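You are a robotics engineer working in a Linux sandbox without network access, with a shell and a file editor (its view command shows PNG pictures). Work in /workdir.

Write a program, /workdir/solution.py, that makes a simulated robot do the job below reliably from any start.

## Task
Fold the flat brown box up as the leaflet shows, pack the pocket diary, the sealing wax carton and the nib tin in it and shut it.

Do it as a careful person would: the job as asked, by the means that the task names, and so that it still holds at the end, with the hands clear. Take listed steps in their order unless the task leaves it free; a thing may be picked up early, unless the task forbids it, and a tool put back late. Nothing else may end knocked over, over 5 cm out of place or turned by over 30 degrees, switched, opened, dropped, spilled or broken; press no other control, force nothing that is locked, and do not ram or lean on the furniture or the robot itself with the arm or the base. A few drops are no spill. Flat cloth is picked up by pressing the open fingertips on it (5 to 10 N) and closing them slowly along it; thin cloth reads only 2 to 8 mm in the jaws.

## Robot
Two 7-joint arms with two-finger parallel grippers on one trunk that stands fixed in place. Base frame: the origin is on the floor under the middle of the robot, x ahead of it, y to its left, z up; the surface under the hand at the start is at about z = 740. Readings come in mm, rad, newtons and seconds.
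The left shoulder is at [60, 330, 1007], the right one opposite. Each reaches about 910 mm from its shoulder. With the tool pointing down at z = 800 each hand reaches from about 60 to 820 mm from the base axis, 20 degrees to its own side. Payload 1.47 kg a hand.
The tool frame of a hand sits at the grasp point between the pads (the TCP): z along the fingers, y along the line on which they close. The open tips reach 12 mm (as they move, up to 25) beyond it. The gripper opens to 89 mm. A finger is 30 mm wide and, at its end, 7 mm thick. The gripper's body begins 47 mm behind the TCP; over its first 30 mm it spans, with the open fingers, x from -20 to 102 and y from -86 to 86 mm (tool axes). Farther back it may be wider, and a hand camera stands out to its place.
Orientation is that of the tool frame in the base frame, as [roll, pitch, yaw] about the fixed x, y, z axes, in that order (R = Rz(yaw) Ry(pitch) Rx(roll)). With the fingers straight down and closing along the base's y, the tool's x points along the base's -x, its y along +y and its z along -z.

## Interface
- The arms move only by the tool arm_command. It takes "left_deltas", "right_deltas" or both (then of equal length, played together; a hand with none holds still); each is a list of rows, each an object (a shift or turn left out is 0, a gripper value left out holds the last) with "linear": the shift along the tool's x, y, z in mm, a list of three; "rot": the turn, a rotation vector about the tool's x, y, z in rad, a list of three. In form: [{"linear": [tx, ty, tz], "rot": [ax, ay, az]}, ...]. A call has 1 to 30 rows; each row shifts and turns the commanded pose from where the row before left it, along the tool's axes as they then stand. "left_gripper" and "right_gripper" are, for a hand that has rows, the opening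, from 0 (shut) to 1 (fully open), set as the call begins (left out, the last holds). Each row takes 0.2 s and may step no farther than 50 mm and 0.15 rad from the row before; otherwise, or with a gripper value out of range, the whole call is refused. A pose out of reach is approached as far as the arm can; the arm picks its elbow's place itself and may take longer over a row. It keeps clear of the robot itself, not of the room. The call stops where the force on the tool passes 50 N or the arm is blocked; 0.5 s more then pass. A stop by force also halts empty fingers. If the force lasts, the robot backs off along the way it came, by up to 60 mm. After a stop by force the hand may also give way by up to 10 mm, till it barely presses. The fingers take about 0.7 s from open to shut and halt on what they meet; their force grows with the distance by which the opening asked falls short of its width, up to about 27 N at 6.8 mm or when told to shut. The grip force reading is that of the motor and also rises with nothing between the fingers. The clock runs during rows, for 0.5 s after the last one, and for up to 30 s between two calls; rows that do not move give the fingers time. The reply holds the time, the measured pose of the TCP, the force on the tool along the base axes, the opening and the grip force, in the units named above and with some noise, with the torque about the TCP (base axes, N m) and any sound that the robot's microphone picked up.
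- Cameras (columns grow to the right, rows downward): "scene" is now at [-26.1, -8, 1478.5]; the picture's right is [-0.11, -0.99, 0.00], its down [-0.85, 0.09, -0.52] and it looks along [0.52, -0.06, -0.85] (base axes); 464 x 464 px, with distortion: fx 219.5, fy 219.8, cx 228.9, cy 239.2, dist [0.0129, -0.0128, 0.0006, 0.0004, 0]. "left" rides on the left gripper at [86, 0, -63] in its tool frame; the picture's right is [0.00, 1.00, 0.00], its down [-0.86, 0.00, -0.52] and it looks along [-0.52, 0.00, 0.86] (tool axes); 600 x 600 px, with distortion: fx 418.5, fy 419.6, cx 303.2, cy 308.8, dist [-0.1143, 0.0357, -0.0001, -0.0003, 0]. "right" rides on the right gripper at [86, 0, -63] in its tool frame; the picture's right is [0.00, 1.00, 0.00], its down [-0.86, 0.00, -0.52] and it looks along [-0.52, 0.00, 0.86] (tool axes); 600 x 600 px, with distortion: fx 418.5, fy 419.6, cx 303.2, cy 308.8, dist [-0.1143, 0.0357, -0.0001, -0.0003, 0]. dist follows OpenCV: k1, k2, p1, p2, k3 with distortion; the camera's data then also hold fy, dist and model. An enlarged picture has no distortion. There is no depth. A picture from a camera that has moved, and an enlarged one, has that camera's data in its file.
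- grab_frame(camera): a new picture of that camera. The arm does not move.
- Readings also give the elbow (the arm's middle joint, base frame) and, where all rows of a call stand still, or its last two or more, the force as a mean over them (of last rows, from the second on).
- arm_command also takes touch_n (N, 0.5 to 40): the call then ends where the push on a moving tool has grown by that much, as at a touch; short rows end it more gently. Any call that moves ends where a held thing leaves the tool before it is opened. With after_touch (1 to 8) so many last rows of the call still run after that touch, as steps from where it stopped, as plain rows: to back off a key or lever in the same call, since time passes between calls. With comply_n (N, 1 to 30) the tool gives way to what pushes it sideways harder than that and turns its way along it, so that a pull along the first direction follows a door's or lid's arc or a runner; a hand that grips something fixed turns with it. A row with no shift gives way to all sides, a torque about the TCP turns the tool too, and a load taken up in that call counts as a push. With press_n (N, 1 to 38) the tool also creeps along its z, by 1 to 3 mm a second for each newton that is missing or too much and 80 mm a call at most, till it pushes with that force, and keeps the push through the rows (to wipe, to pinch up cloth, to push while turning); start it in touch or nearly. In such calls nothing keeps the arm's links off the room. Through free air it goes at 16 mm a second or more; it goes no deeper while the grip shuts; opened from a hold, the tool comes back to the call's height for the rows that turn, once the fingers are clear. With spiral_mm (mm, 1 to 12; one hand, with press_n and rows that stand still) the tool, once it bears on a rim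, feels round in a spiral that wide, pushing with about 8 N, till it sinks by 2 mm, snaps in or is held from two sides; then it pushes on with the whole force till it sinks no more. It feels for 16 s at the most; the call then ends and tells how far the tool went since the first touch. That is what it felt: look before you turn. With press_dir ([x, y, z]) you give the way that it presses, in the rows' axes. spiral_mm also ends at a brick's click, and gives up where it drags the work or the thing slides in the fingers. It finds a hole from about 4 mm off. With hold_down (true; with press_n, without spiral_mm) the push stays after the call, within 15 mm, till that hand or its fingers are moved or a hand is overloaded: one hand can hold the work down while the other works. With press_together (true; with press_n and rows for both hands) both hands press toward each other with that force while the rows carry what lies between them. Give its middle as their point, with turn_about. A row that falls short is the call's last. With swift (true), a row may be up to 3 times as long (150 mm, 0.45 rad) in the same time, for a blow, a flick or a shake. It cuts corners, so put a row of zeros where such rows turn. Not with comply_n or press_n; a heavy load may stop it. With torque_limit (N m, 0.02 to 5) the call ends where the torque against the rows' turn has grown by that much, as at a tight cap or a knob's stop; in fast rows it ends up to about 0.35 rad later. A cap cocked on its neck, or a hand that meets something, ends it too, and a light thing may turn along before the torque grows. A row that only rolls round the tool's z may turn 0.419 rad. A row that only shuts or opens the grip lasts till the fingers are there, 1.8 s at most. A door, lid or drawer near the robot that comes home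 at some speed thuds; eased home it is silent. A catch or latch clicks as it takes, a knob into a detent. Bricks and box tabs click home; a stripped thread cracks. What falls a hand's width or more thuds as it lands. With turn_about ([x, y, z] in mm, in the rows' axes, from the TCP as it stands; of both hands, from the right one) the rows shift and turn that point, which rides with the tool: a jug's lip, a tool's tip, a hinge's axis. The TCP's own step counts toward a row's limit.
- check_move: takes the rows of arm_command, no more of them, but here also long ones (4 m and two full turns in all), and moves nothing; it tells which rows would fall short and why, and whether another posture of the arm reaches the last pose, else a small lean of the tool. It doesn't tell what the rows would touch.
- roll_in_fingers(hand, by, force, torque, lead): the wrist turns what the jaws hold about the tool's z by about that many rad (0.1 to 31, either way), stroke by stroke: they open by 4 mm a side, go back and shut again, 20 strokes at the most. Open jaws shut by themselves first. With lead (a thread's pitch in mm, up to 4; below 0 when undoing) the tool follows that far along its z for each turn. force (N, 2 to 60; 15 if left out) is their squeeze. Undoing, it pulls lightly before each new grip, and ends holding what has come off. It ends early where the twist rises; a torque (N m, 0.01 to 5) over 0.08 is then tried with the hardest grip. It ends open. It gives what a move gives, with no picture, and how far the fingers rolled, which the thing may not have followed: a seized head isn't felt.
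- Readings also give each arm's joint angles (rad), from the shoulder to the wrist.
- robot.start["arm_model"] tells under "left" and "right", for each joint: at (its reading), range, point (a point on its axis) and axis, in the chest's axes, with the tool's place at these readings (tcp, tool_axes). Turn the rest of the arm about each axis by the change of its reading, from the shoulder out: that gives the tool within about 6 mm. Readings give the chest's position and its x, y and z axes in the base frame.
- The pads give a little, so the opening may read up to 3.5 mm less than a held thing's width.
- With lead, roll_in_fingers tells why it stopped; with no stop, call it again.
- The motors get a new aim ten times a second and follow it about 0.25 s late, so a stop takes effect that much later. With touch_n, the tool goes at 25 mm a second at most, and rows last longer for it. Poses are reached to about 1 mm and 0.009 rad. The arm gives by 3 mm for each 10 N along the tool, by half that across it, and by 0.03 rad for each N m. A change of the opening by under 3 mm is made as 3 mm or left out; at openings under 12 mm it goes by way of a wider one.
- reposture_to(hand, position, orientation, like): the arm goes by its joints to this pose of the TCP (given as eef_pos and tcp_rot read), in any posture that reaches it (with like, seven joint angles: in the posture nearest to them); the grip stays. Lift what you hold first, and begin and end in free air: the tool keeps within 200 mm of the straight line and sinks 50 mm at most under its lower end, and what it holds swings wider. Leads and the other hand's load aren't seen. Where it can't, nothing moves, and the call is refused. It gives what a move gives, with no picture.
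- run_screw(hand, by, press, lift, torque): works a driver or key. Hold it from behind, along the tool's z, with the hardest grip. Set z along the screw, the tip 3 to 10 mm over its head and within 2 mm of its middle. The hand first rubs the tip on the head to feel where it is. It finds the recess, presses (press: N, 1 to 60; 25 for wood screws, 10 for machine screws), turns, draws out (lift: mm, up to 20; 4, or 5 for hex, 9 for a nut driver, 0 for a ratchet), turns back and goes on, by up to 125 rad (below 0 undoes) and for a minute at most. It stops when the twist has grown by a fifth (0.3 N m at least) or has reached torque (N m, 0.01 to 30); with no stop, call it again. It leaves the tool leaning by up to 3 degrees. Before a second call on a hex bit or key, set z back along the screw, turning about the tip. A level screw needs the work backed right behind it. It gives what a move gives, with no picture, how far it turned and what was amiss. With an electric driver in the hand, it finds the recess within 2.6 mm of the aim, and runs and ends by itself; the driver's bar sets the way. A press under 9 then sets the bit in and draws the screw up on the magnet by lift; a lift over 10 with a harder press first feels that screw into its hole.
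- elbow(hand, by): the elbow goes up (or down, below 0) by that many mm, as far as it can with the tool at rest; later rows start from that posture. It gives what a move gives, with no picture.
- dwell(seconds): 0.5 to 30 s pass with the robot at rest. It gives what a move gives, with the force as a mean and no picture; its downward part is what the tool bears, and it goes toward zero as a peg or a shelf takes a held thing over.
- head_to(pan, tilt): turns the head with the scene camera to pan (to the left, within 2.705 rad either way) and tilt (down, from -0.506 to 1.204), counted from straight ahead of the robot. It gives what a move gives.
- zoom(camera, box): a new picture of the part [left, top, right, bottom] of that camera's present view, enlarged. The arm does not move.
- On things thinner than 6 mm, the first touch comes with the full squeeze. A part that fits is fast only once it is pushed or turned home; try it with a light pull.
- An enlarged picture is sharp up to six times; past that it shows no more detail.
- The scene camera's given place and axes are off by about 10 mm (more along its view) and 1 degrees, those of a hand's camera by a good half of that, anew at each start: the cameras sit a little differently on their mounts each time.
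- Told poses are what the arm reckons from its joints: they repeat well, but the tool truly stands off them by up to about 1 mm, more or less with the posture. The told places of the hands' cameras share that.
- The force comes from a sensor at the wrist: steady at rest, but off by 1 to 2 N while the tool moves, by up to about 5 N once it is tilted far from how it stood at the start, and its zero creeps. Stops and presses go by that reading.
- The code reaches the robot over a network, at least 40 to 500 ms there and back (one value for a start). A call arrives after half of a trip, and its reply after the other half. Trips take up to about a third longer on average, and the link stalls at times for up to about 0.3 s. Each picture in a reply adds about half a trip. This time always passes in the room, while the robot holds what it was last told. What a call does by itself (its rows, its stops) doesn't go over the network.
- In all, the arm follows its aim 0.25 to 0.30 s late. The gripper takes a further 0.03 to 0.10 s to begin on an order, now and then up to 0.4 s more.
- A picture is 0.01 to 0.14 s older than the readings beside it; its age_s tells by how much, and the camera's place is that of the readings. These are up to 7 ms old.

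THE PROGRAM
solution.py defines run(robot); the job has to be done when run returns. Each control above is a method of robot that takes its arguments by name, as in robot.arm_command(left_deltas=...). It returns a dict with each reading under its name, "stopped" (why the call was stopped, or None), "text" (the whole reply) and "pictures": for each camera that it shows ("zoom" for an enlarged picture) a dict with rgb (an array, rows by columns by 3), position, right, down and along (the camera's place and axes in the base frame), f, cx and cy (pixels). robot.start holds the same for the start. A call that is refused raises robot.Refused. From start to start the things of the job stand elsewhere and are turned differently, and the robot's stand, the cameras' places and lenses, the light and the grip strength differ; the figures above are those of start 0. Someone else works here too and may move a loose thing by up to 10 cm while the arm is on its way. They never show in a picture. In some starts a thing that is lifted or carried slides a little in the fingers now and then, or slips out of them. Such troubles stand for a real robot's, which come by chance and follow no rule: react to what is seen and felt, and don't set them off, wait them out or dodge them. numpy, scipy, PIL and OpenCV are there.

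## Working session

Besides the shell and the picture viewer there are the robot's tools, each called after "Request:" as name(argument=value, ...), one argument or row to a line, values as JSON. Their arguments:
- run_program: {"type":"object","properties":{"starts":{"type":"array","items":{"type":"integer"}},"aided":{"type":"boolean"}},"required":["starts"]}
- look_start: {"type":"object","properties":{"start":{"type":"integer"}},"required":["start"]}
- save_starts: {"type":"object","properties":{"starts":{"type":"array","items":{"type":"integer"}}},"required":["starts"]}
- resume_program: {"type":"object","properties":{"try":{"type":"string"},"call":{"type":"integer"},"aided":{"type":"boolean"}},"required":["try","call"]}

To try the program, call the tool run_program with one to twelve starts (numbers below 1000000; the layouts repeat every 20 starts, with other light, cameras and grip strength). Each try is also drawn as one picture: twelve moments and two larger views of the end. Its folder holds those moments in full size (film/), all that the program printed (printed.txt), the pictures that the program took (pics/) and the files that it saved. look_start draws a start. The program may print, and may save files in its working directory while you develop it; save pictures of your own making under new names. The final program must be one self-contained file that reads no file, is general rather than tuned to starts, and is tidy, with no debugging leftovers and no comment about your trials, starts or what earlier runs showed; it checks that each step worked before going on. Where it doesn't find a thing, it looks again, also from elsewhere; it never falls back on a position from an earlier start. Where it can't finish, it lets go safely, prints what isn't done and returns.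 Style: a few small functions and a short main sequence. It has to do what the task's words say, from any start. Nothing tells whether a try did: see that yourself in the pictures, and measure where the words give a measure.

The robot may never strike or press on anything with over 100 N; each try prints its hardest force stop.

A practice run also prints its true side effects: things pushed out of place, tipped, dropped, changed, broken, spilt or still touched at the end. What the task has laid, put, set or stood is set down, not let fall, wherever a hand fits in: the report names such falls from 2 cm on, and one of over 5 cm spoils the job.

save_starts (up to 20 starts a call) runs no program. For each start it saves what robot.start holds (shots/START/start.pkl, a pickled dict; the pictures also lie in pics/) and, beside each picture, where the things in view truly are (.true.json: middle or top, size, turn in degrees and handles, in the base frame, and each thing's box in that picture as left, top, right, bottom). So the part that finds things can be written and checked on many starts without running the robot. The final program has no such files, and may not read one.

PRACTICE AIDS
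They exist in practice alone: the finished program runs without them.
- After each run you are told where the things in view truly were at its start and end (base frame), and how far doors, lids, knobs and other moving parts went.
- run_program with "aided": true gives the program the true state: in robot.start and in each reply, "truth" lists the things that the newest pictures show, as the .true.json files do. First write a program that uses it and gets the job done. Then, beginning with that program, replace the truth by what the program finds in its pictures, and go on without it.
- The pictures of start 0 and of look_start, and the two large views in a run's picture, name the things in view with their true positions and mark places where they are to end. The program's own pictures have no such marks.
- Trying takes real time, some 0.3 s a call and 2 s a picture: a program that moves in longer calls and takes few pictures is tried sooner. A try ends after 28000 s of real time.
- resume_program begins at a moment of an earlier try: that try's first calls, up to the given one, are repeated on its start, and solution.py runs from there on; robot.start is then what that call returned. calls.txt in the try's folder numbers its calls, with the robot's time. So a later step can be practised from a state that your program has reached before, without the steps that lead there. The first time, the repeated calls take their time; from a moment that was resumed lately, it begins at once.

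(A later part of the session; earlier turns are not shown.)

Request:
run_program(
  starts=[21,23,25,27,30,33,34,38],
  aided=true,
)

```text
start 21: the program ran to its end; ended at 813 s after 457 calls; force stops 0; side effects: none; picture: runs/041_start21/film.png
truly, at the start (base frame, mm): flat brown box middle [455.0, -169.0, 741.0], turned -174.0 degrees; pocket diary middle [539.0, 317.0, 752.0], turned -10.0 degrees; flat brown box inside top [455.0, -171.0, 743.0], turned -174.0 degrees; sealing wax carton middle [526.0, 243.0, 752.0], turned -10.0 degrees; nib tin middle [513.0, 175.0, 752.0], turned -10.0 degrees; flat brown box left side middle [568.0, -157.0, 741.0], turned to 0.0 degrees (shut 90.0, open 0.0); flat brown box left back ear middle [580.0, -274.0, 741.0], turned to 0.0 degrees (shut 90.0, open 0.0); flat brown box back wall middle [468.0, -287.0, 741.0], turned to -0.0 degrees (shut 90.0, open 0.0); flat brown box left front ear middle [554.0, -37.0, 741.0], turned to -0.0 degrees (shut 90.0, open 0.0); flat brown box front wall middle [442.0, -52.0, 741.0], turned to -0.0 degrees (shut 90.0, open 0.0); flat brown box wall top middle [439.0, -27.0, 741.0], turned to 0.0 degrees (shut 90.0, open 0.0); flat brown box right side middle [343.0, -182.0, 741.0], turned to 0.0 degrees (shut 90.0, open 0.0); flat brown box inner wall middle [437.0, -3.0, 741.0], turned to 0.0 degrees (shut 90.0, open 0.0); leaflet middle [777.0, -272.0, 873.0], turned -106.0 degrees; flat brown box right back ear middle [356.0, -299.0, 741.0], turned to 0.0 degrees (shut 90.0, open 0.0); flat brown box left lid wing middle [584.0, -391.0, 741.0], turned to 0.0 degrees (shut 90.0, open 0.0)
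truly, at the end (base frame, mm): flat brown box middle [412.0, -153.0, 741.0], turned -176.0 degrees; flat brown box inside top [412.0, -154.0, 743.0], turned -176.0 degrees; flat brown box left back ear middle [485.0, -242.0, 763.0], turned to 89.5 degrees (shut 90.0, open 0.0); leaflet middle [777.0, -272.0, 873.0], turned -106.0 degrees; flat brown box left lid wing middle [498.0, -150.0, 767.0], turned to 92.8 degrees (shut 90.0, open 0.0); flat brown box wall top middle [406.0, -59.0, 785.0], turned to 78.8 degrees (shut 90.0, open 0.0); flat brown box left side middle [504.0, -147.0, 763.0], turned to 89.1 degrees (shut 90.0, open 0.0); flat brown box back wall middle [418.0, -249.0, 763.0], turned to 89.4 degrees (shut 90.0, open 0.0); flat brown box lid middle [412.0, -158.0, 783.0], turned to 91.3 degrees (shut 90.0, open 0.0); flat brown box front wall middle [406.0, -56.0, 763.0], turned to 89.4 degrees (shut 90.0, open 0.0); flat brown box inner wall middle [406.0, -63.0, 765.0], turned to 100.1 degrees (shut 90.0, open 0.0); flat brown box lid flap middle [407.0, -67.0, 765.0], turned to 88.8 degrees (shut 90.0, open 0.0); order tray middle [526.0, 246.0, 745.0], turned -10.0 degrees; flat brown box right lid wing middle [326.0, -160.0, 767.0], turned to 94.2 degrees (shut 90.0, open 0.0); flat brown box right side middle [320.0, -158.0, 763.0], turned to 89.9 degrees (shut 90.0, open 0.0); green cloth middle [723.0, 300.0, 761.0], its own corners [[758.0, 216.0, 763.0], [631.0, 256.0, 743.0], [691.0, 276.0, 783.0], [816.0, 287.0, 741.0]], 30% lying open
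truly, parts that move: flat brown box left side turns from 90 (shut) to 0 (open) degrees: 0 at the start, 0 to 140.4 on the way, 89.1 at the end; flat brown box left back ear turns from 90 (shut) to 0 (open) degrees: 0 at the start, -12.6 to 141 on the way, 89.5 at the end; flat brown box back wall turns from 90 (shut) to 0 (open) degrees: -0 at the start, -0 to 90.6 on the way, 89.4 at the end; flat brown box left front ear turns from 90 (shut) to 0 (open) degrees: -0 at the start, -12.6 to 137 on the way, 89.5 at the end; flat brown box front wall turns from 90 (shut) to 0 (open) degrees: -0 at the start, -0 to 90.7 on the way, 89.4 at the end; flat brown box wall top turns from 90 (shut) to 0 (open) degrees: 0 at the start, 0 to 97.7 on the way, 78.8 at the end; flat brown box right side turns from 90 (shut) to 0 (open) degrees: 0 at the start, 0 to 137.1 on the way, 89.9 at the end; flat brown box inner wall turns from 90 (shut) to 0 (open) degrees: 0 at the start, 0 to 109 on the way, 100.1 at the end
Letting go and looking again: the left jaws read 0.0 mm, not 31 to 40
The box is folded, packed and shut.

start 23: the program ran to its end; ended at 790 s after 462 calls; force stops 0; side effects: none; picture: runs/041_start23/film.png
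truly, at the start (base frame, mm): flat brown box middle [510.0, -171.0, 741.0], turned 169.0 degrees; pocket diary middle [501.0, 263.0, 752.0], turned 14.0 degrees; flat brown box inside top [510.0, -173.0, 743.0], turned 169.0 degrees; sealing wax carton middle [520.0, 191.0, 752.0], turned 14.0 degrees; nib tin middle [537.0, 124.0, 752.0], turned 14.0 degrees; flat brown box right side middle [399.0, -150.0, 741.0], turned to 0.0 degrees (shut 90.0, open 0.0); flat brown box right front ear middle [421.0, -32.0, 741.0], turned to -0.0 degrees (shut 90.0, open 0.0); flat brown box front wall middle [532.0, -55.0, 741.0], turned to -0.0 degrees (shut 90.0, open 0.0); flat brown box wall top middle [536.0, -30.0, 741.0], turned to 0.0 degrees (shut 90.0, open 0.0); flat brown box inner wall middle [541.0, -6.0, 741.0], turned to 0.0 degrees (shut 90.0, open 0.0); flat brown box right back ear middle [377.0, -266.0, 741.0], turned to 0.0 degrees (shut 90.0, open 0.0); flat brown box back wall middle [488.0, -287.0, 741.0], turned to -0.0 degrees (shut 90.0, open 0.0); flat brown box left side middle [621.0, -192.0, 741.0], turned to 0.0 degrees (shut 90.0, open 0.0); flat brown box left front ear middle [643.0, -74.0, 741.0], turned to -0.0 degrees (shut 90.0, open 0.0); order tray middle [519.0, 193.0, 745.0], turned 14.0 degrees; flat brown box left back ear middle [599.0, -307.0, 741.0], turned to 0.0 degrees (shut 90.0, open 0.0)
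truly, at the end (base frame, mm): flat brown box middle [415.0, -156.0, 741.0], turned -178.0 degrees; flat brown box left back ear middle [486.0, -247.0, 763.0], turned to 89.5 degrees (shut 90.0, open 0.0); flat brown box left lid wing middle [502.0, -155.0, 768.0], turned to 91.3 degrees (shut 90.0, open 0.0); flat brown box left front ear middle [477.0, -61.0, 763.0], turned to 89.5 degrees (shut 90.0, open 0.0); flat brown box left side middle [507.0, -153.0, 763.0], turned to 89.0 degrees (shut 90.0, open 0.0); flat brown box wall top middle [412.0, -63.0, 785.0], turned to 78.6 degrees (shut 90.0, open 0.0); flat brown box lid middle [415.0, -161.0, 784.0], turned to 90.0 degrees (shut 90.0, open 0.0); flat brown box back wall middle [418.0, -253.0, 763.0], turned to 90.0 degrees (shut 90.0, open 0.0); order tray middle [519.0, 193.0, 745.0], turned 14.0 degrees; flat brown box front wall middle [412.0, -59.0, 763.0], turned to 89.4 degrees (shut 90.0, open 0.0); flat brown box lid flap middle [412.0, -70.0, 767.0], turned to 90.1 degrees (shut 90.0, open 0.0); flat brown box inner wall middle [412.0, -67.0, 765.0], turned to 100.3 degrees (shut 90.0, open 0.0); leaflet middle [794.0, -136.0, 873.0], turned -91.0 degrees; flat brown box right front ear middle [347.0, -65.0, 763.0], turned to 89.5 degrees (shut 90.0, open 0.0); flat brown box right lid wing middle [329.0, -161.0, 768.0], turned to 91.4 degrees (shut 90.0, open 0.0); green cloth middle [723.0, 250.0, 761.0], its own corners [[758.0, 166.0, 763.0], [631.0, 206.0, 743.0], [691.0, 226.0, 783.0], [816.0, 237.0, 741.0]], 30% lying open
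truly, parts that move: flat brown box right side turns from 90 (shut) to 0 (open) degrees: 0 at the start, 0 to 137.4 on the way, 88.7 at the end; flat brown box right front ear turns from 90 (shut) to 0 (open) degrees: -0 at the start, -6.3 to 145 on the way, 89.5 at the end; flat brown box front wall turns from 90 (shut) to 0 (open) degrees: -0 at the start, -0 to 91.3 on the way, 89.4 at the end; flat brown box wall top turns from 90 (shut) to 0 (open) degrees: 0 at the start, 0 to 97.7 on the way, 78.6 at the end; flat brown box inner wall turns from 90 (shut) to 0 (open) degrees: 0 at the start, 0 to 108.3 on the way, 100.3 at the end; flat brown box right back ear turns from 90 (shut) to 0 (open) degrees: 0 at the start, -6.3 to 142.3 on the way, 89.5 at the end; flat brown box back wall turns from 90 (shut) to 0 (open) degrees: -0 at the start, -2.3 to 90.6 on the way, 90 at the end; flat brown box left side turns from 90 (shut) to 0 (open) degrees: 0 at the start, 0 to 139.9 on the way, 89 at the end
The box is folded, packed and shut.

start 25: the program ran to its end; ended at 834 s after 450 calls; force stops 0; side effects: none; picture: runs/041_start25/film.png
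truly, at the start (base frame, mm): flat brown box middle [506.0, -189.0, 741.0], turned -175.0 degrees; pocket diary middle [370.0, 107.0, 752.0], turned -179.0 degrees; flat brown box inside top [506.0, -190.0, 743.0], turned -175.0 degrees; sealing wax carton middle [369.0, 182.0, 752.0], turned -179.0 degrees; nib tin middle [368.0, 251.0, 752.0], turned -179.0 degrees; order tray middle [369.0, 179.0, 745.0], turned -179.0 degrees; flat brown box front wall middle [495.0, -71.0, 741.0], turned to -0.0 degrees (shut 90.0, open 0.0); flat brown box right front ear middle [382.0, -79.0, 741.0], turned to -0.0 degrees (shut 90.0, open 0.0); flat brown box wall top middle [492.0, -46.0, 741.0], turned to 0.0 degrees (shut 90.0, open 0.0); flat brown box right side middle [393.0, -199.0, 741.0], turned to 0.0 degrees (shut 90.0, open 0.0); flat brown box inner wall middle [490.0, -22.0, 741.0], turned to 0.0 degrees (shut 90.0, open 0.0); flat brown box left front ear middle [607.0, -59.0, 741.0], turned to -0.0 degrees (shut 90.0, open 0.0); flat brown box left side middle [618.0, -178.0, 741.0], turned to 0.0 degrees (shut 90.0, open 0.0); flat brown box back wall middle [516.0, -306.0, 741.0], turned to -0.0 degrees (shut 90.0, open 0.0); flat brown box right back ear middle [404.0, -316.0, 741.0], turned to 0.0 degrees (shut 90.0, open 0.0); flat brown box left back ear middle [629.0, -295.0, 741.0], turned to 0.0 degrees (shut 90.0, open 0.0)
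truly, at the end (base frame, mm): flat brown box middle [419.0, -182.0, 741.0], turned -175.0 degrees; flat brown box inside top [419.0, -184.0, 743.0], turned -175.0 degrees; flat brown box left lid wing middle [505.0, -176.0, 767.0], turned to 92.9 degrees (shut 90.0, open 0.0); flat brown box left side middle [511.0, -174.0, 763.0], turned to 89.0 degrees (shut 90.0, open 0.0); flat brown box lid middle [420.0, -187.0, 784.0], turned to 90.2 degrees (shut 90.0, open 0.0); flat brown box back wall middle [428.0, -278.0, 763.0], turned to 90.0 degrees (shut 90.0, open 0.0); flat brown box wall top middle [411.0, -89.0, 785.0], turned to 77.7 degrees (shut 90.0, open 0.0); leaflet middle [807.0, -235.0, 873.0], turned -77.0 degrees; flat brown box front wall middle [411.0, -85.0, 763.0], turned to 89.5 degrees (shut 90.0, open 0.0); flat brown box inner wall middle [411.0, -92.0, 765.0], turned to 101.1 degrees (shut 90.0, open 0.0); flat brown box lid flap middle [412.0, -96.0, 766.0], turned to 89.9 degrees (shut 90.0, open 0.0); order tray middle [369.0, 179.0, 745.0], turned -179.0 degrees; flat brown box right lid wing middle [334.0, -191.0, 767.0], turned to 93.1 degrees (shut 90.0, open 0.0); flat brown box right side middle [328.0, -190.0, 763.0], turned to 89.0 degrees (shut 90.0, open 0.0); green cloth middle [723.0, 250.0, 761.0], its own corners [[758.0, 166.0, 763.0], [631.0, 206.0, 743.0], [691.0, 226.0, 783.0], [816.0, 237.0, 741.0]], 30% lying open
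truly, parts that move: flat brown box front wall turns from 90 (shut) to 0 (open) degrees: -0 at the start, -0 to 91.4 on the way, 89.5 at the end; flat brown box right front ear turns from 90 (shut) to 0 (open) degrees: -0 at the start, -8.5 to 143.1 on the way, 89.5 at the end; flat brown box wall top turns from 90 (shut) to 0 (open) degrees: 0 at the start, 0 to 97.9 on the way, 77.7 at the end; flat brown box right side turns from 90 (shut) to 0 (open) degrees: 0 at the start, 0 to 138.4 on the way, 89 at the end; flat brown box inner wall turns from 90 (shut) to 0 (open) degrees: 0 at the start, 0 to 108.6 on the way, 101.1 at the end; flat brown box left front ear turns from 90 (shut) to 0 (open) degrees: -0 at the start, -13.3 to 144.2 on the way, 89.5 at the end; flat brown box left side turns from 90 (shut) to 0 (open) degrees: 0 at the start, 0 to 140.7 on the way, 89 at the end; flat brown box back wall turns from 90 (shut) to 0 (open) degrees: -0 at the start, -0 to 90.6 on the way, 90 at the end
The box is folded, packed and shut.

start 27: the program ran to its end; ended at 930 s after 447 calls; force stops 0; side effects: none; picture: runs/041_start27/film.png
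truly, at the start (base frame, mm): flat brown box middle [433.0, -216.0, 741.0], turned 177.0 degrees; pocket diary middle [421.0, 94.0, 752.0], turned 164.0 degrees; flat brown box inside top [433.0, -217.0, 743.0], turned 177.0 degrees; sealing wax carton middle [442.0, 166.0, 752.0], turned 164.0 degrees; nib tin middle [462.0, 232.0, 752.0], turned 164.0 degrees; order tray middle [442.0, 163.0, 745.0], turned 164.0 degrees; flat brown box right side middle [320.0, -209.0, 741.0], turned to 0.0 degrees (shut 90.0, open 0.0); flat brown box front wall middle [440.0, -97.0, 741.0], turned to -0.0 degrees (shut 90.0, open 0.0); flat brown box back wall middle [426.0, -334.0, 741.0], turned to -0.0 degrees (shut 90.0, open 0.0); flat brown box left side middle [546.0, -222.0, 741.0], turned to 0.0 degrees (shut 90.0, open 0.0); flat brown box wall top middle [442.0, -73.0, 741.0], turned to 0.0 degrees (shut 90.0, open 0.0); flat brown box right front ear middle [327.0, -89.0, 741.0], turned to -0.0 degrees (shut 90.0, open 0.0); flat brown box right back ear middle [313.0, -326.0, 741.0], turned to 0.0 degrees (shut 90.0, open 0.0); flat brown box inner wall middle [443.0, -48.0, 741.0], turned to 0.0 degrees (shut 90.0, open 0.0); green cloth middle [673.0, 200.0, 761.0], its own corners [[708.0, 116.0, 763.0], [581.0, 156.0, 743.0], [641.0, 176.0, 783.0], [766.0, 187.0, 741.0]], 30% lying open; flat brown box left front ear middle [553.0, -102.0, 741.0], turned to -0.0 degrees (shut 90.0, open 0.0)
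truly, at the end (base frame, mm): flat brown box middle [386.0, -189.0, 741.0], turned -177.0 degrees; flat brown box inside top [386.0, -191.0, 743.0], turned -177.0 degrees; leaflet middle [756.0, -296.0, 873.0], turned -76.0 degrees; flat brown box left lid wing middle [472.0, -188.0, 767.0], turned to 93.7 degrees (shut 90.0, open 0.0); flat brown box left side middle [478.0, -184.0, 763.0], turned to 89.1 degrees (shut 90.0, open 0.0); flat brown box lid middle [386.0, -195.0, 784.0], turned to 92.0 degrees (shut 90.0, open 0.0); order tray middle [442.0, 163.0, 745.0], turned 164.0 degrees; flat brown box back wall middle [391.0, -286.0, 763.0], turned to 88.5 degrees (shut 90.0, open 0.0); flat brown box wall top middle [381.0, -96.0, 785.0], turned to 83.7 degrees (shut 90.0, open 0.0); green cloth middle [673.0, 200.0, 761.0], its own corners [[708.0, 116.0, 763.0], [581.0, 156.0, 743.0], [641.0, 176.0, 783.0], [766.0, 187.0, 741.0]], 30% lying open; flat brown box front wall middle [380.0, -93.0, 763.0], turned to 89.3 degrees (shut 90.0, open 0.0); flat brown box inner wall middle [381.0, -100.0, 764.0], turned to 95.3 degrees (shut 90.0, open 0.0); flat brown box lid flap middle [381.0, -104.0, 766.0], turned to 87.9 degrees (shut 90.0, open 0.0); flat brown box right lid wing middle [300.0, -198.0, 767.0], turned to 92.5 degrees (shut 90.0, open 0.0); flat brown box right side middle [294.0, -195.0, 763.0], turned to 89.4 degrees (shut 90.0, open 0.0)
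truly, parts that move: flat brown box right side turns from 90 (shut) to 0 (open) degrees: 0 at the start, 0 to 138.7 on the way, 89.4 at the end; flat brown box front wall turns from 90 (shut) to 0 (open) degrees: -0 at the start, -0 to 91.3 on the way, 89.3 at the end; flat brown box back wall turns from 90 (shut) to 0 (open) degrees: -0 at the start, -2.4 to 90.6 on the way, 88.5 at the end; flat brown box left side turns from 90 (shut) to 0 (open) degrees: 0 at the start, 0 to 139.7 on the way, 89.1 at the end; flat brown box wall top turns from 90 (shut) to 0 (open) degrees: 0 at the start, 0 to 97.9 on the way, 83.7 at the end; flat brown box right front ear turns from 90 (shut) to 0 (open) degrees: -0 at the start, -9 to 152.3 on the way, 89.5 at the end; flat brown box right back ear turns from 90 (shut) to 0 (open) degrees: 0 at the start, -9 to 146.2 on the way, 89.4 at the end; flat brown box inner wall turns from 90 (shut) to 0 (open) degrees: 0 at the start, 0 to 109.2 on the way, 95.3 at the end
The box is folded, packed and shut.

start 30: the program ran to its end; ended at 788 s after 447 calls; force stops 0; side effects: none; picture: runs/041_start30/film.png
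truly, at the start (base frame, mm): flat brown box middle [523.0, -108.0, 741.0], turned 169.0 degrees; pocket diary middle [615.0, 181.0, 752.0], turned -88.0 degrees; flat brown box inside top [523.0, -109.0, 743.0], turned 169.0 degrees; sealing wax carton middle [540.0, 179.0, 752.0], turned -88.0 degrees; nib tin middle [471.0, 176.0, 752.0], turned -88.0 degrees; flat brown box back wall middle [500.0, -224.0, 741.0], turned to -0.0 degrees (shut 90.0, open 0.0); flat brown box right back ear middle [390.0, -202.0, 741.0], turned to 0.0 degrees (shut 90.0, open 0.0); flat brown box left back ear middle [611.0, -245.0, 741.0], turned to 0.0 degrees (shut 90.0, open 0.0); flat brown box lid middle [479.0, -335.0, 741.0], turned to 0.0 degrees (shut 90.0, open 0.0); flat brown box right side middle [412.0, -86.0, 741.0], turned to 0.0 degrees (shut 90.0, open 0.0); flat brown box left side middle [634.0, -129.0, 741.0], turned to 0.0 degrees (shut 90.0, open 0.0); flat brown box right lid wing middle [377.0, -318.0, 741.0], turned to 0.0 degrees (shut 90.0, open 0.0); flat brown box left lid wing middle [580.0, -357.0, 741.0], turned to 0.0 degrees (shut 90.0, open 0.0); flat brown box front wall middle [545.0, 8.0, 741.0], turned to -0.0 degrees (shut 90.0, open 0.0); flat brown box wall top middle [550.0, 33.0, 741.0], turned to 0.0 degrees (shut 90.0, open 0.0); flat brown box right front ear middle [435.0, 32.0, 741.0], turned to -0.0 degrees (shut 90.0, open 0.0)
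truly, at the end (base frame, mm): flat brown box middle [472.0, -155.0, 741.0], turned -179.0 degrees; flat brown box inside top [472.0, -156.0, 743.0], turned -179.0 degrees; flat brown box left back ear middle [541.0, -247.0, 763.0], turned to 89.4 degrees (shut 90.0, open 0.0); flat brown box wall top middle [471.0, -61.0, 785.0], turned to 79.3 degrees (shut 90.0, open 0.0); flat brown box lid middle [472.0, -161.0, 784.0], turned to 92.3 degrees (shut 90.0, open 0.0); flat brown box back wall middle [473.0, -252.0, 763.0], turned to 88.1 degrees (shut 90.0, open 0.0); flat brown box left lid wing middle [559.0, -157.0, 767.0], turned to 92.1 degrees (shut 90.0, open 0.0); flat brown box left side middle [564.0, -154.0, 763.0], turned to 89.1 degrees (shut 90.0, open 0.0); flat brown box front wall middle [471.0, -58.0, 763.0], turned to 89.4 degrees (shut 90.0, open 0.0); flat brown box inner wall middle [471.0, -65.0, 765.0], turned to 99.6 degrees (shut 90.0, open 0.0); flat brown box lid flap middle [471.0, -69.0, 766.0], turned to 87.4 degrees (shut 90.0, open 0.0); order tray middle [543.0, 179.0, 745.0], turned -88.0 degrees; flat brown box right lid wing middle [386.0, -159.0, 767.0], turned to 93.6 degrees (shut 90.0, open 0.0); flat brown box right side middle [380.0, -156.0, 763.0], turned to 89.4 degrees (shut 90.0, open 0.0); leaflet middle [841.0, -158.0, 873.0], turned -102.0 degrees; green cloth middle [773.0, 300.0, 761.0], its own corners [[808.0, 216.0, 763.0], [681.0, 256.0, 743.0], [741.0, 276.0, 783.0], [866.0, 287.0, 741.0]], 30% lying open
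truly, parts that move: flat brown box back wall turns from 90 (shut) to 0 (open) degrees: -0 at the start, -2.3 to 90.6 on the way, 88.1 at the end; flat brown box right back ear turns from 90 (shut) to 0 (open) degrees: 0 at the start, -10 to 141.2 on the way, 89.4 at the end; flat brown box left back ear turns from 90 (shut) to 0 (open) degrees: 0 at the start, -8.7 to 146.3 on the way, 89.4 at the end; flat brown box lid turns from 90 (shut) to 0 (open) degrees: 0 at the start, -1.7 to 92.3 on the way, 92.3 at the end; flat brown box right side turns from 90 (shut) to 0 (open) degrees: 0 at the start, 0 to 139.1 on the way, 89.4 at the end; flat brown box left side turns from 90 (shut) to 0 (open) degrees: 0 at the start, 0 to 138.5 on the way, 89.1 at the end; flat brown box right lid wing turns from 90 (shut) to 0 (open) degrees: 0 at the start, 0 to 166.6 on the way, 93.6 at the end; flat brown box left lid wing turns from 90 (shut) to 0 (open) degrees: 0 at the start, -0.1 to 163.4 on the way, 92.1 at the end
The box is folded, packed and shut.

start 33: the program ran to its end; ended at 813 s after 462 calls; force stops 0; side effects: none; picture: runs/041_start33/film.png
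truly, at the start (base frame, mm): flat brown box middle [429.0, -217.0, 741.0], turned 166.0 degrees; pocket diary middle [480.0, 200.0, 752.0], turned -41.0 degrees; flat brown box inside top [429.0, -219.0, 743.0], turned 166.0 degrees; sealing wax carton middle [430.0, 144.0, 752.0], turned -41.0 degrees; nib tin middle [385.0, 91.0, 752.0], turned -41.0 degrees; order tray middle [432.0, 146.0, 745.0], turned -41.0 degrees; flat brown box inner wall middle [470.0, -55.0, 741.0], turned to 0.0 degrees (shut 90.0, open 0.0); flat brown box front wall middle [458.0, -103.0, 741.0], turned to -0.0 degrees (shut 90.0, open 0.0); flat brown box right side middle [319.0, -190.0, 741.0], turned to 0.0 degrees (shut 90.0, open 0.0); green cloth middle [673.0, 200.0, 761.0], its own corners [[708.0, 116.0, 763.0], [581.0, 156.0, 743.0], [641.0, 176.0, 783.0], [766.0, 187.0, 741.0]], 30% lying open; flat brown box wall top middle [464.0, -79.0, 741.0], turned to 0.0 degrees (shut 90.0, open 0.0); flat brown box left side middle [539.0, -245.0, 741.0], turned to 0.0 degrees (shut 90.0, open 0.0); flat brown box right front ear middle [349.0, -73.0, 741.0], turned to -0.0 degrees (shut 90.0, open 0.0); flat brown box back wall middle [400.0, -332.0, 741.0], turned to -0.0 degrees (shut 90.0, open 0.0); flat brown box left front ear middle [568.0, -128.0, 741.0], turned to -0.0 degrees (shut 90.0, open 0.0); flat brown box right back ear middle [291.0, -304.0, 741.0], turned to 0.0 degrees (shut 90.0, open 0.0)
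truly, at the end (base frame, mm): flat brown box middle [406.0, -214.0, 741.0], turned 178.0 degrees; flat brown box inside top [406.0, -216.0, 743.0], turned 178.0 degrees; leaflet middle [744.0, -234.0, 873.0], turned -99.0 degrees; flat brown box left lid wing middle [492.0, -221.0, 767.0], turned to 92.0 degrees (shut 90.0, open 0.0); flat brown box left side middle [498.0, -217.0, 763.0], turned to 89.2 degrees (shut 90.0, open 0.0); flat brown box lid middle [406.0, -221.0, 783.0], turned to 93.5 degrees (shut 90.0, open 0.0); order tray middle [432.0, 133.0, 745.0], turned -40.0 degrees; flat brown box back wall middle [403.0, -312.0, 763.0], turned to 87.2 degrees (shut 90.0, open 0.0); flat brown box wall top middle [409.0, -121.0, 785.0], turned to 80.7 degrees (shut 90.0, open 0.0); green cloth middle [673.0, 200.0, 761.0], its own corners [[708.0, 116.0, 763.0], [581.0, 156.0, 743.0], [641.0, 176.0, 783.0], [766.0, 187.0, 741.0]], 30% lying open; flat brown box lid flap middle [409.0, -129.0, 765.0], turned to 86.1 degrees (shut 90.0, open 0.0); flat brown box inner wall middle [409.0, -125.0, 764.0], turned to 98.2 degrees (shut 90.0, open 0.0); flat brown box front wall middle [409.0, -117.0, 763.0], turned to 89.4 degrees (shut 90.0, open 0.0); flat brown box right lid wing middle [319.0, -216.0, 767.0], turned to 91.3 degrees (shut 90.0, open 0.0); flat brown box right side middle [314.0, -211.0, 763.0], turned to 89.3 degrees (shut 90.0, open 0.0)
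truly, parts that move: flat brown box inner wall turns from 90 (shut) to 0 (open) degrees: 0 at the start, 0 to 108.6 on the way, 98.2 at the end; flat brown box front wall turns from 90 (shut) to 0 (open) degrees: -0 at the start, -0 to 90.7 on the way, 89.4 at the end; flat brown box right side turns from 90 (shut) to 0 (open) degrees: 0 at the start, 0 to 138.6 on the way, 89.3 at the end; flat brown box wall top turns from 90 (shut) to 0 (open) degrees: 0 at the start, -0.1 to 97.7 on the way, 80.7 at the end; flat brown box left side turns from 90 (shut) to 0 (open) degrees: 0 at the start, 0 to 139.1 on the way, 89.2 at the end; flat brown box right front ear turns from 90 (shut) to 0 (open) degrees: -0 at the start, -8.9 to 141.8 on the way, 89.5 at the end; flat brown box back wall turns from 90 (shut) to 0 (open) degrees: -0 at the start, -2.2 to 90.6 on the way, 87.2 at the end; flat brown box left front ear turns from 90 (shut) to 0 (open) degrees: -0 at the start, -9.8 to 141.9 on the way, 89.5 at the end
The box is folded, packed and shut.

start 34: the program ran to its end; ended at 892 s after 461 calls; force stops 0; side effects: none; picture: runs/041_start34/film.png
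truly, at the start (base frame, mm): flat brown box middle [449.0, -158.0, 742.0], turned 149.0 degrees; pocket diary middle [268.0, 315.0, 752.0], turned 90.0 degrees; flat brown box inside top [448.0, -159.0, 743.0], turned 149.0 degrees; sealing wax carton middle [343.0, 315.0, 752.0], turned 90.0 degrees; nib tin middle [412.0, 315.0, 752.0], turned 90.0 degrees; order tray middle [340.0, 315.0, 745.0], turned 90.0 degrees; green cloth middle [673.0, 350.0, 761.0], its own corners [[708.0, 266.0, 763.0], [582.0, 306.0, 743.0], [641.0, 326.0, 783.0], [766.0, 337.0, 741.0]], 30% lying open; flat brown box front wall middle [509.0, -56.0, 742.0], turned to -0.0 degrees (shut 90.0, open 0.0); flat brown box wall top middle [522.0, -35.0, 742.0], turned to 0.0 degrees (shut 90.0, open 0.0); flat brown box right front ear middle [413.0, 3.0, 742.0], turned to -0.0 degrees (shut 90.0, open 0.0); flat brown box inner wall middle [535.0, -14.0, 741.0], turned to 0.0 degrees (shut 90.0, open 0.0); flat brown box right side middle [352.0, -100.0, 742.0], turned to -0.0 degrees (shut 90.0, open 0.0); flat brown box left front ear middle [608.0, -112.0, 742.0], turned to -0.0 degrees (shut 90.0, open 0.0); leaflet middle [724.0, -78.0, 873.0], turned -87.0 degrees; flat brown box left side middle [546.0, -216.0, 742.0], turned to -0.0 degrees (shut 90.0, open 0.0); flat brown box back wall middle [389.0, -259.0, 742.0], turned to 0.0 degrees (shut 90.0, open 0.0)
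truly, at the end (base frame, mm): flat brown box middle [394.0, -158.0, 741.0], turned 179.0 degrees; flat brown box inside top [394.0, -159.0, 743.0], turned 179.0 degrees; flat brown box left lid wing middle [480.0, -164.0, 768.0], turned to 92.9 degrees (shut 90.0, open 0.0); leaflet middle [724.0, -78.0, 873.0], turned -87.0 degrees; flat brown box left side middle [486.0, -160.0, 763.0], turned to 89.1 degrees (shut 90.0, open 0.0); flat brown box wall top middle [397.0, -64.0, 785.0], turned to 82.3 degrees (shut 90.0, open 0.0); flat brown box lid middle [394.0, -165.0, 784.0], turned to 93.1 degrees (shut 90.0, open 0.0); flat brown box back wall middle [392.0, -255.0, 763.0], turned to 87.1 degrees (shut 90.0, open 0.0); flat brown box front wall middle [397.0, -61.0, 763.0], turned to 89.4 degrees (shut 90.0, open 0.0); flat brown box lid flap middle [396.0, -73.0, 767.0], turned to 86.4 degrees (shut 90.0, open 0.0); flat brown box inner wall middle [397.0, -68.0, 764.0], turned to 96.6 degrees (shut 90.0, open 0.0); flat brown box right lid wing middle [308.0, -160.0, 768.0], turned to 91.8 degrees (shut 90.0, open 0.0); flat brown box right side middle [303.0, -155.0, 763.0], turned to 89.4 degrees (shut 90.0, open 0.0); green cloth middle [673.0, 350.0, 761.0], its own corners [[708.0, 266.0, 763.0], [582.0, 306.0, 743.0], [641.0, 326.0, 783.0], [766.0, 337.0, 741.0]], 30% lying open; order tray middle [340.0, 315.0, 745.0], turned 90.0 degrees
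truly, parts that move: flat brown box front wall turns from 90 (shut) to 0 (open) degrees: -0 at the start, -0 to 91 on the way, 89.4 at the end; flat brown box wall top turns from 90 (shut) to 0 (open) degrees: 0 at the start, -0.1 to 97.9 on the way, 82.3 at the end; flat brown box right front ear turns from 90 (shut) to 0 (open) degrees: -0 at the start, -6.8 to 148.4 on the way, 89.5 at the end; flat brown box inner wall turns from 90 (shut) to 0 (open) degrees: 0 at the start, 0 to 108.8 on the way, 96.6 at the end; flat brown box right side turns from 90 (shut) to 0 (open) degrees: -0 at the start, -0 to 137.6 on the way, 89.4 at the end; flat brown box left front ear turns from 90 (shut) to 0 (open) degrees: -0 at the start, -13.1 to 139.1 on the way, 89.5 at the end; flat brown box left side turns from 90 (shut) to 0 (open) degrees: -0 at the start, -0 to 140.6 on the way, 89.1 at the end; flat brown box back wall turns from 90 (shut) to 0 (open) degrees: 0 at the start, -2.2 to 90.6 on the way, 87.1 at the end
The box is folded, packed and shut.

start 38: the program ran to its end; ended at 700 s after 377 calls; force stops 0; side effects: none; picture: runs/041_start38/film.png
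truly, at the start (base frame, mm): flat brown box middle [585.0, -264.0, 741.0], turned -167.0 degrees; pocket diary middle [515.0, 133.0, 752.0], turned 140.0 degrees; flat brown box inside top [585.0, -266.0, 743.0], turned -167.0 degrees; sealing wax carton middle [563.0, 190.0, 752.0], turned 140.0 degrees; nib tin middle [608.0, 243.0, 752.0], turned 140.0 degrees; flat brown box right side middle [474.0, -289.0, 741.0], turned to 0.0 degrees (shut 90.0, open 0.0); flat brown box right front ear middle [448.0, -172.0, 741.0], turned to -0.0 degrees (shut 90.0, open 0.0); order tray middle [561.0, 188.0, 745.0], turned 140.0 degrees; flat brown box right back ear middle [501.0, -404.0, 741.0], turned to 0.0 degrees (shut 90.0, open 0.0); flat brown box front wall middle [558.0, -149.0, 741.0], turned to -0.0 degrees (shut 90.0, open 0.0); flat brown box wall top middle [553.0, -125.0, 741.0], turned to 0.0 degrees (shut 90.0, open 0.0); flat brown box inner wall middle [548.0, -101.0, 741.0], turned to 0.0 degrees (shut 90.0, open 0.0); flat brown box back wall middle [611.0, -380.0, 741.0], turned to -0.0 degrees (shut 90.0, open 0.0); flat brown box right lid wing middle [535.0, -516.0, 741.0], turned to 0.0 degrees (shut 90.0, open 0.0); flat brown box left side middle [695.0, -239.0, 741.0], turned to 0.0 degrees (shut 90.0, open 0.0); flat brown box left front ear middle [668.0, -122.0, 741.0], turned to -0.0 degrees (shut 90.0, open 0.0)
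truly, at the end (base frame, mm): flat brown box middle [508.0, -178.0, 741.0], turned -180.0 degrees; pocket diary middle [478.0, -225.0, 751.0], turned -180.0 degrees; flat brown box inside top [508.0, -179.0, 743.0], turned -180.0 degrees; sealing wax carton middle [563.0, 190.0, 752.0], turned 140.0 degrees; nib tin middle [608.0, 243.0, 752.0], turned 140.0 degrees; flat brown box left lid wing middle [595.0, -389.0, 819.0], turned to 92.5 degrees (shut 90.0, open 0.0); flat brown box lid middle [509.0, -394.0, 803.0], turned to 4.2 degrees (shut 90.0, open 0.0); flat brown box left back ear middle [577.0, -275.0, 764.0], turned to 79.5 degrees (shut 90.0, open 0.0); flat brown box lid flap middle [509.0, -475.0, 863.0], turned to 58.7 degrees (shut 90.0, open 0.0); flat brown box wall top middle [508.0, -84.0, 785.0], turned to 79.9 degrees (shut 90.0, open 0.0); flat brown box right lid wing middle [423.0, -389.0, 819.0], turned to 93.3 degrees (shut 90.0, open 0.0); flat brown box left side middle [600.0, -177.0, 763.0], turned to 88.4 degrees (shut 90.0, open 0.0); flat brown box back wall middle [509.0, -294.0, 750.0], turned to 24.1 degrees (shut 90.0, open 0.0); flat brown box right back ear middle [441.0, -274.0, 763.0], turned to 81.8 degrees (shut 90.0, open 0.0); flat brown box front wall middle [508.0, -81.0, 763.0], turned to 89.4 degrees (shut 90.0, open 0.0); flat brown box left front ear middle [573.0, -84.0, 764.0], turned to 89.9 degrees (shut 90.0, open 0.0)
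truly, parts that move: flat brown box right side turns from 90 (shut) to 0 (open) degrees: 0 at the start, 0 to 138.1 on the way, 89.5 at the end; flat brown box right front ear turns from 90 (shut) to 0 (open) degrees: -0 at the start, -7.8 to 149 on the way, 89.5 at the end; flat brown box right back ear turns from 90 (shut) to 0 (open) degrees: 0 at the start, -7.8 to 145.8 on the way, 81.8 at the end; flat brown box front wall turns from 90 (shut) to 0 (open) degrees: -0 at the start, -0 to 90.7 on the way, 89.4 at the end; flat brown box wall top turns from 90 (shut) to 0 (open) degrees: 0 at the start, -0.1 to 98 on the way, 79.9 at the end; flat brown box inner wall turns from 90 (shut) to 0 (open) degrees: 0 at the start, 0 to 108.8 on the way, 99 at the end; flat brown box back wall turns from 90 (shut) to 0 (open) degrees: -0 at the start, -0 to 72.6 on the way, 24.1 at the end; flat brown box right lid wing turns from 90 (shut) to 0 (open) degrees: 0 at the start, 0 to 165.7 on the way, 93.3 at the end
Letting go and looking again: it found no way there; nothing moved
Stopped: it found no way there; nothing moved. Not done: pack the pocket diary; pack the sealing wax carton; pack the nib tin; shut the lid.
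```

```bash
cd /workdir; sed -n '/STEP 13/,$p' runs/041_start38/log.txt | cut -c1-230; echo ------; sed -n '/STEP 15/,/STEP 16/p' runs/041_start21/log.txt | cut -c1-200
```

```text
STEP 13 pack('pocket diary',) c358
  spot c359 pocket diary [ -20.    -8.  1473.2] [510.8 133.  139.6] err[-4.2  0.  -0.4] z752
  close_in:791 L[ 27.3 291.2 125. ]F[-0.3 -0.3  0. ]w88.7
  spot c361 pocket diary [598.3  58.1 952.8] [513.2 134.6 140.2] err[-1.8  1.6  0.2] z752
  pack:811 L[  7.2 312.1  67.8]F[-0.5 -0.1 -0.3]w70.1
  pack:812 L[  7.6 312.    8.1]F[-0.2 -0.1 -0.2]w70.1
  pack:814 L[  7.5 312.    8.3]F[-0.4  0.1 -0.3]w52.1
  pack:817 L[-32.  -46.6  57.2]F[-0.4 -0.1 -0.9]w52.1
  check c368 t686 [ 507.5 -178.     0.3] err[-0.5  0.   0.3]
  pack:819 L[-32.2 -47.    7. ]F[-0.  -0.1 -0.3]w52.1
  pack:820 L[-32.3 -47.    7.1]F[-0.1  0.1 -0.5]w62.0
  pack:821 L[-32.4 -45.2  76.7]F[-0.1 -0.1 -0.4]w62.0
  park:183 R[ 52.7 -82.3 289.9]F[0.1 0.2 0.5]w0.0 L[-32.  -45.5  97.1]F[-0.3  0.  -0.4]w0.0 ERR[ -64.3 -283.7 -182.9    0.3   -0.3   -0. ]
PRINT Letting go and looking again: it found no way there; nothing moved
  park:183 R[ 52.7 -82.3 289.9]F[-0.1  0.3  0.5]w0.0 L[-32.  -45.5  97. ]F[-0.2 -0.1 -0.3]w0.0 ERR[ -64.3 -283.7 -183.     0.3   -0.3   -0. ]
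  park:183 R[ 52.7 -82.3 289.9]F[ 0.1 -0.1  0.4]w0.0 L[-32.  -45.5  97. ]F[-0.4 -0.1 -0.4]w0.0 ERR[ -64.3 -283.7 -183.     0.3   -0.3   -0. ]
  repose left [0.564, 1.065, 0.805, 0.929, -0.703, 1.37, 1.199] -> [-0.421, 0.56, 1.285, 1.471, -0.534, 1.508, 0.855] None
PRINT Stopped: it found no way there; nothing moved. Not done: pack the pocket diary; pack the sealing wax carton; pack the nib tin; shut the lid.
------
STEP 15 pack('nib tin',) c392
  spot c393 nib tin [ -24.6   -7.9 1480.1] [513.8 179.8 169.6] err[ 0.8  4.8 -0.4] z752
  close_in:791 L[153.6 320.9 125. ]F[ 0.2 -0.1  0.1]w88.9
  spot c395 nib tin [629.5 158.3 952.8] [510.8 178.1 170. ] err[-2.2  3.1 -0. ] z752
  pack:811 L[120.7 325.4  67.7]F[0.1 0.1 0.2]w54.0
  pack:812 L[121.5 325.6   8.4]F[ 0.2 -0.  -0.1]w54.0
  pack:814 L[121.4 326.    8.3]F[0.2 0.1 0.1]w0.0
PRINT Letting go and looking again: the left jaws read 0.0 mm, not 31 to 40
  let_go:175 L[121.3 326.    8.3]F[ 0.3 -0.1  0.1]w15.8
  let_go:179 L[122.  326.3 137.8]F[ 0.2 -0.   0. ]w15.8
  park:183 R[ 142.3 -113.2  290. ]F[-0.4 -0.9 -0.1]w0.0 L[143.1 207.4 280.8]F[0.6 0.2 0. ]w0.0
LOOK c404 t727 [ 410.3 -155.7    3.5] err[-1.7  0.3  0.5]
  spot c405 nib tin [ -24.5   -7.9 1480.1] [513.2 270.8 173.3] err[0.2 5.8 0.3] z752
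  close_in:791 L[159.1 412.8 125.2]F[0.2 0.1 0.4]w88.9
  spot c407 nib tin [629.5 256.4 953.2] [509.9 268.4 174. ] err[-3.1  3.4  1. ] z752
  pack:811 L[126.7 416.8  67.6]F[ 0.4 -0.1  0.2]w53.6
  pack:812 L[127.2 416.5   8.2]F[ 0.2 -0.1  0.4]w53.6
  pack:814 L[127.3 416.7   8.2]F[ 0.2 -0.   0.3]w36.0
  pack:817 L[44.6 -2.1 56.3]F[0.4 0.2 0. ]w36.0
  check c415 t744 [ 410.3 -155.7    3.5] err[-1.7  0.3  0.5]
  pack:819 L[44.4 -2.5  7.4]F[ 0.2 -0.1  0.8]w36.0
  pack:820 L[44.4 -2.5  7.4]F[0.3 0.1 0.5]w46.1
  pack:821 L[44.  -1.7 77.1]F[-0.1  0.2  0. ]w46.1
  park:183 R[ 142.7 -112.8  290. ]F[ 0.   0.1 -0.2]w0.0 L[143.2 207.8 280.2]F[0.2 0.3 0. ]w0.0
  spot c420 nib tin [ -24.5   -7.8 1480.1] None 
  spot c423 nib tin [ -24.6   -7.9 1480.1] [ 456.4 -155.4    2.6] err[ 0.4 -0.4 -0.4] z751
  park:183 R[ 143.6 -113.7  289.7]F[-0.2 -0.5 -0.5]w0.0 L[142.7 207.6 280. ]F[ 0.2 -0.   0.2]w0.0
LOOK c427 t757 [ 410.3 -155.6    3.5] err[-1.7  0.4  0.5]
STEP 16 shut_lid() c427
```

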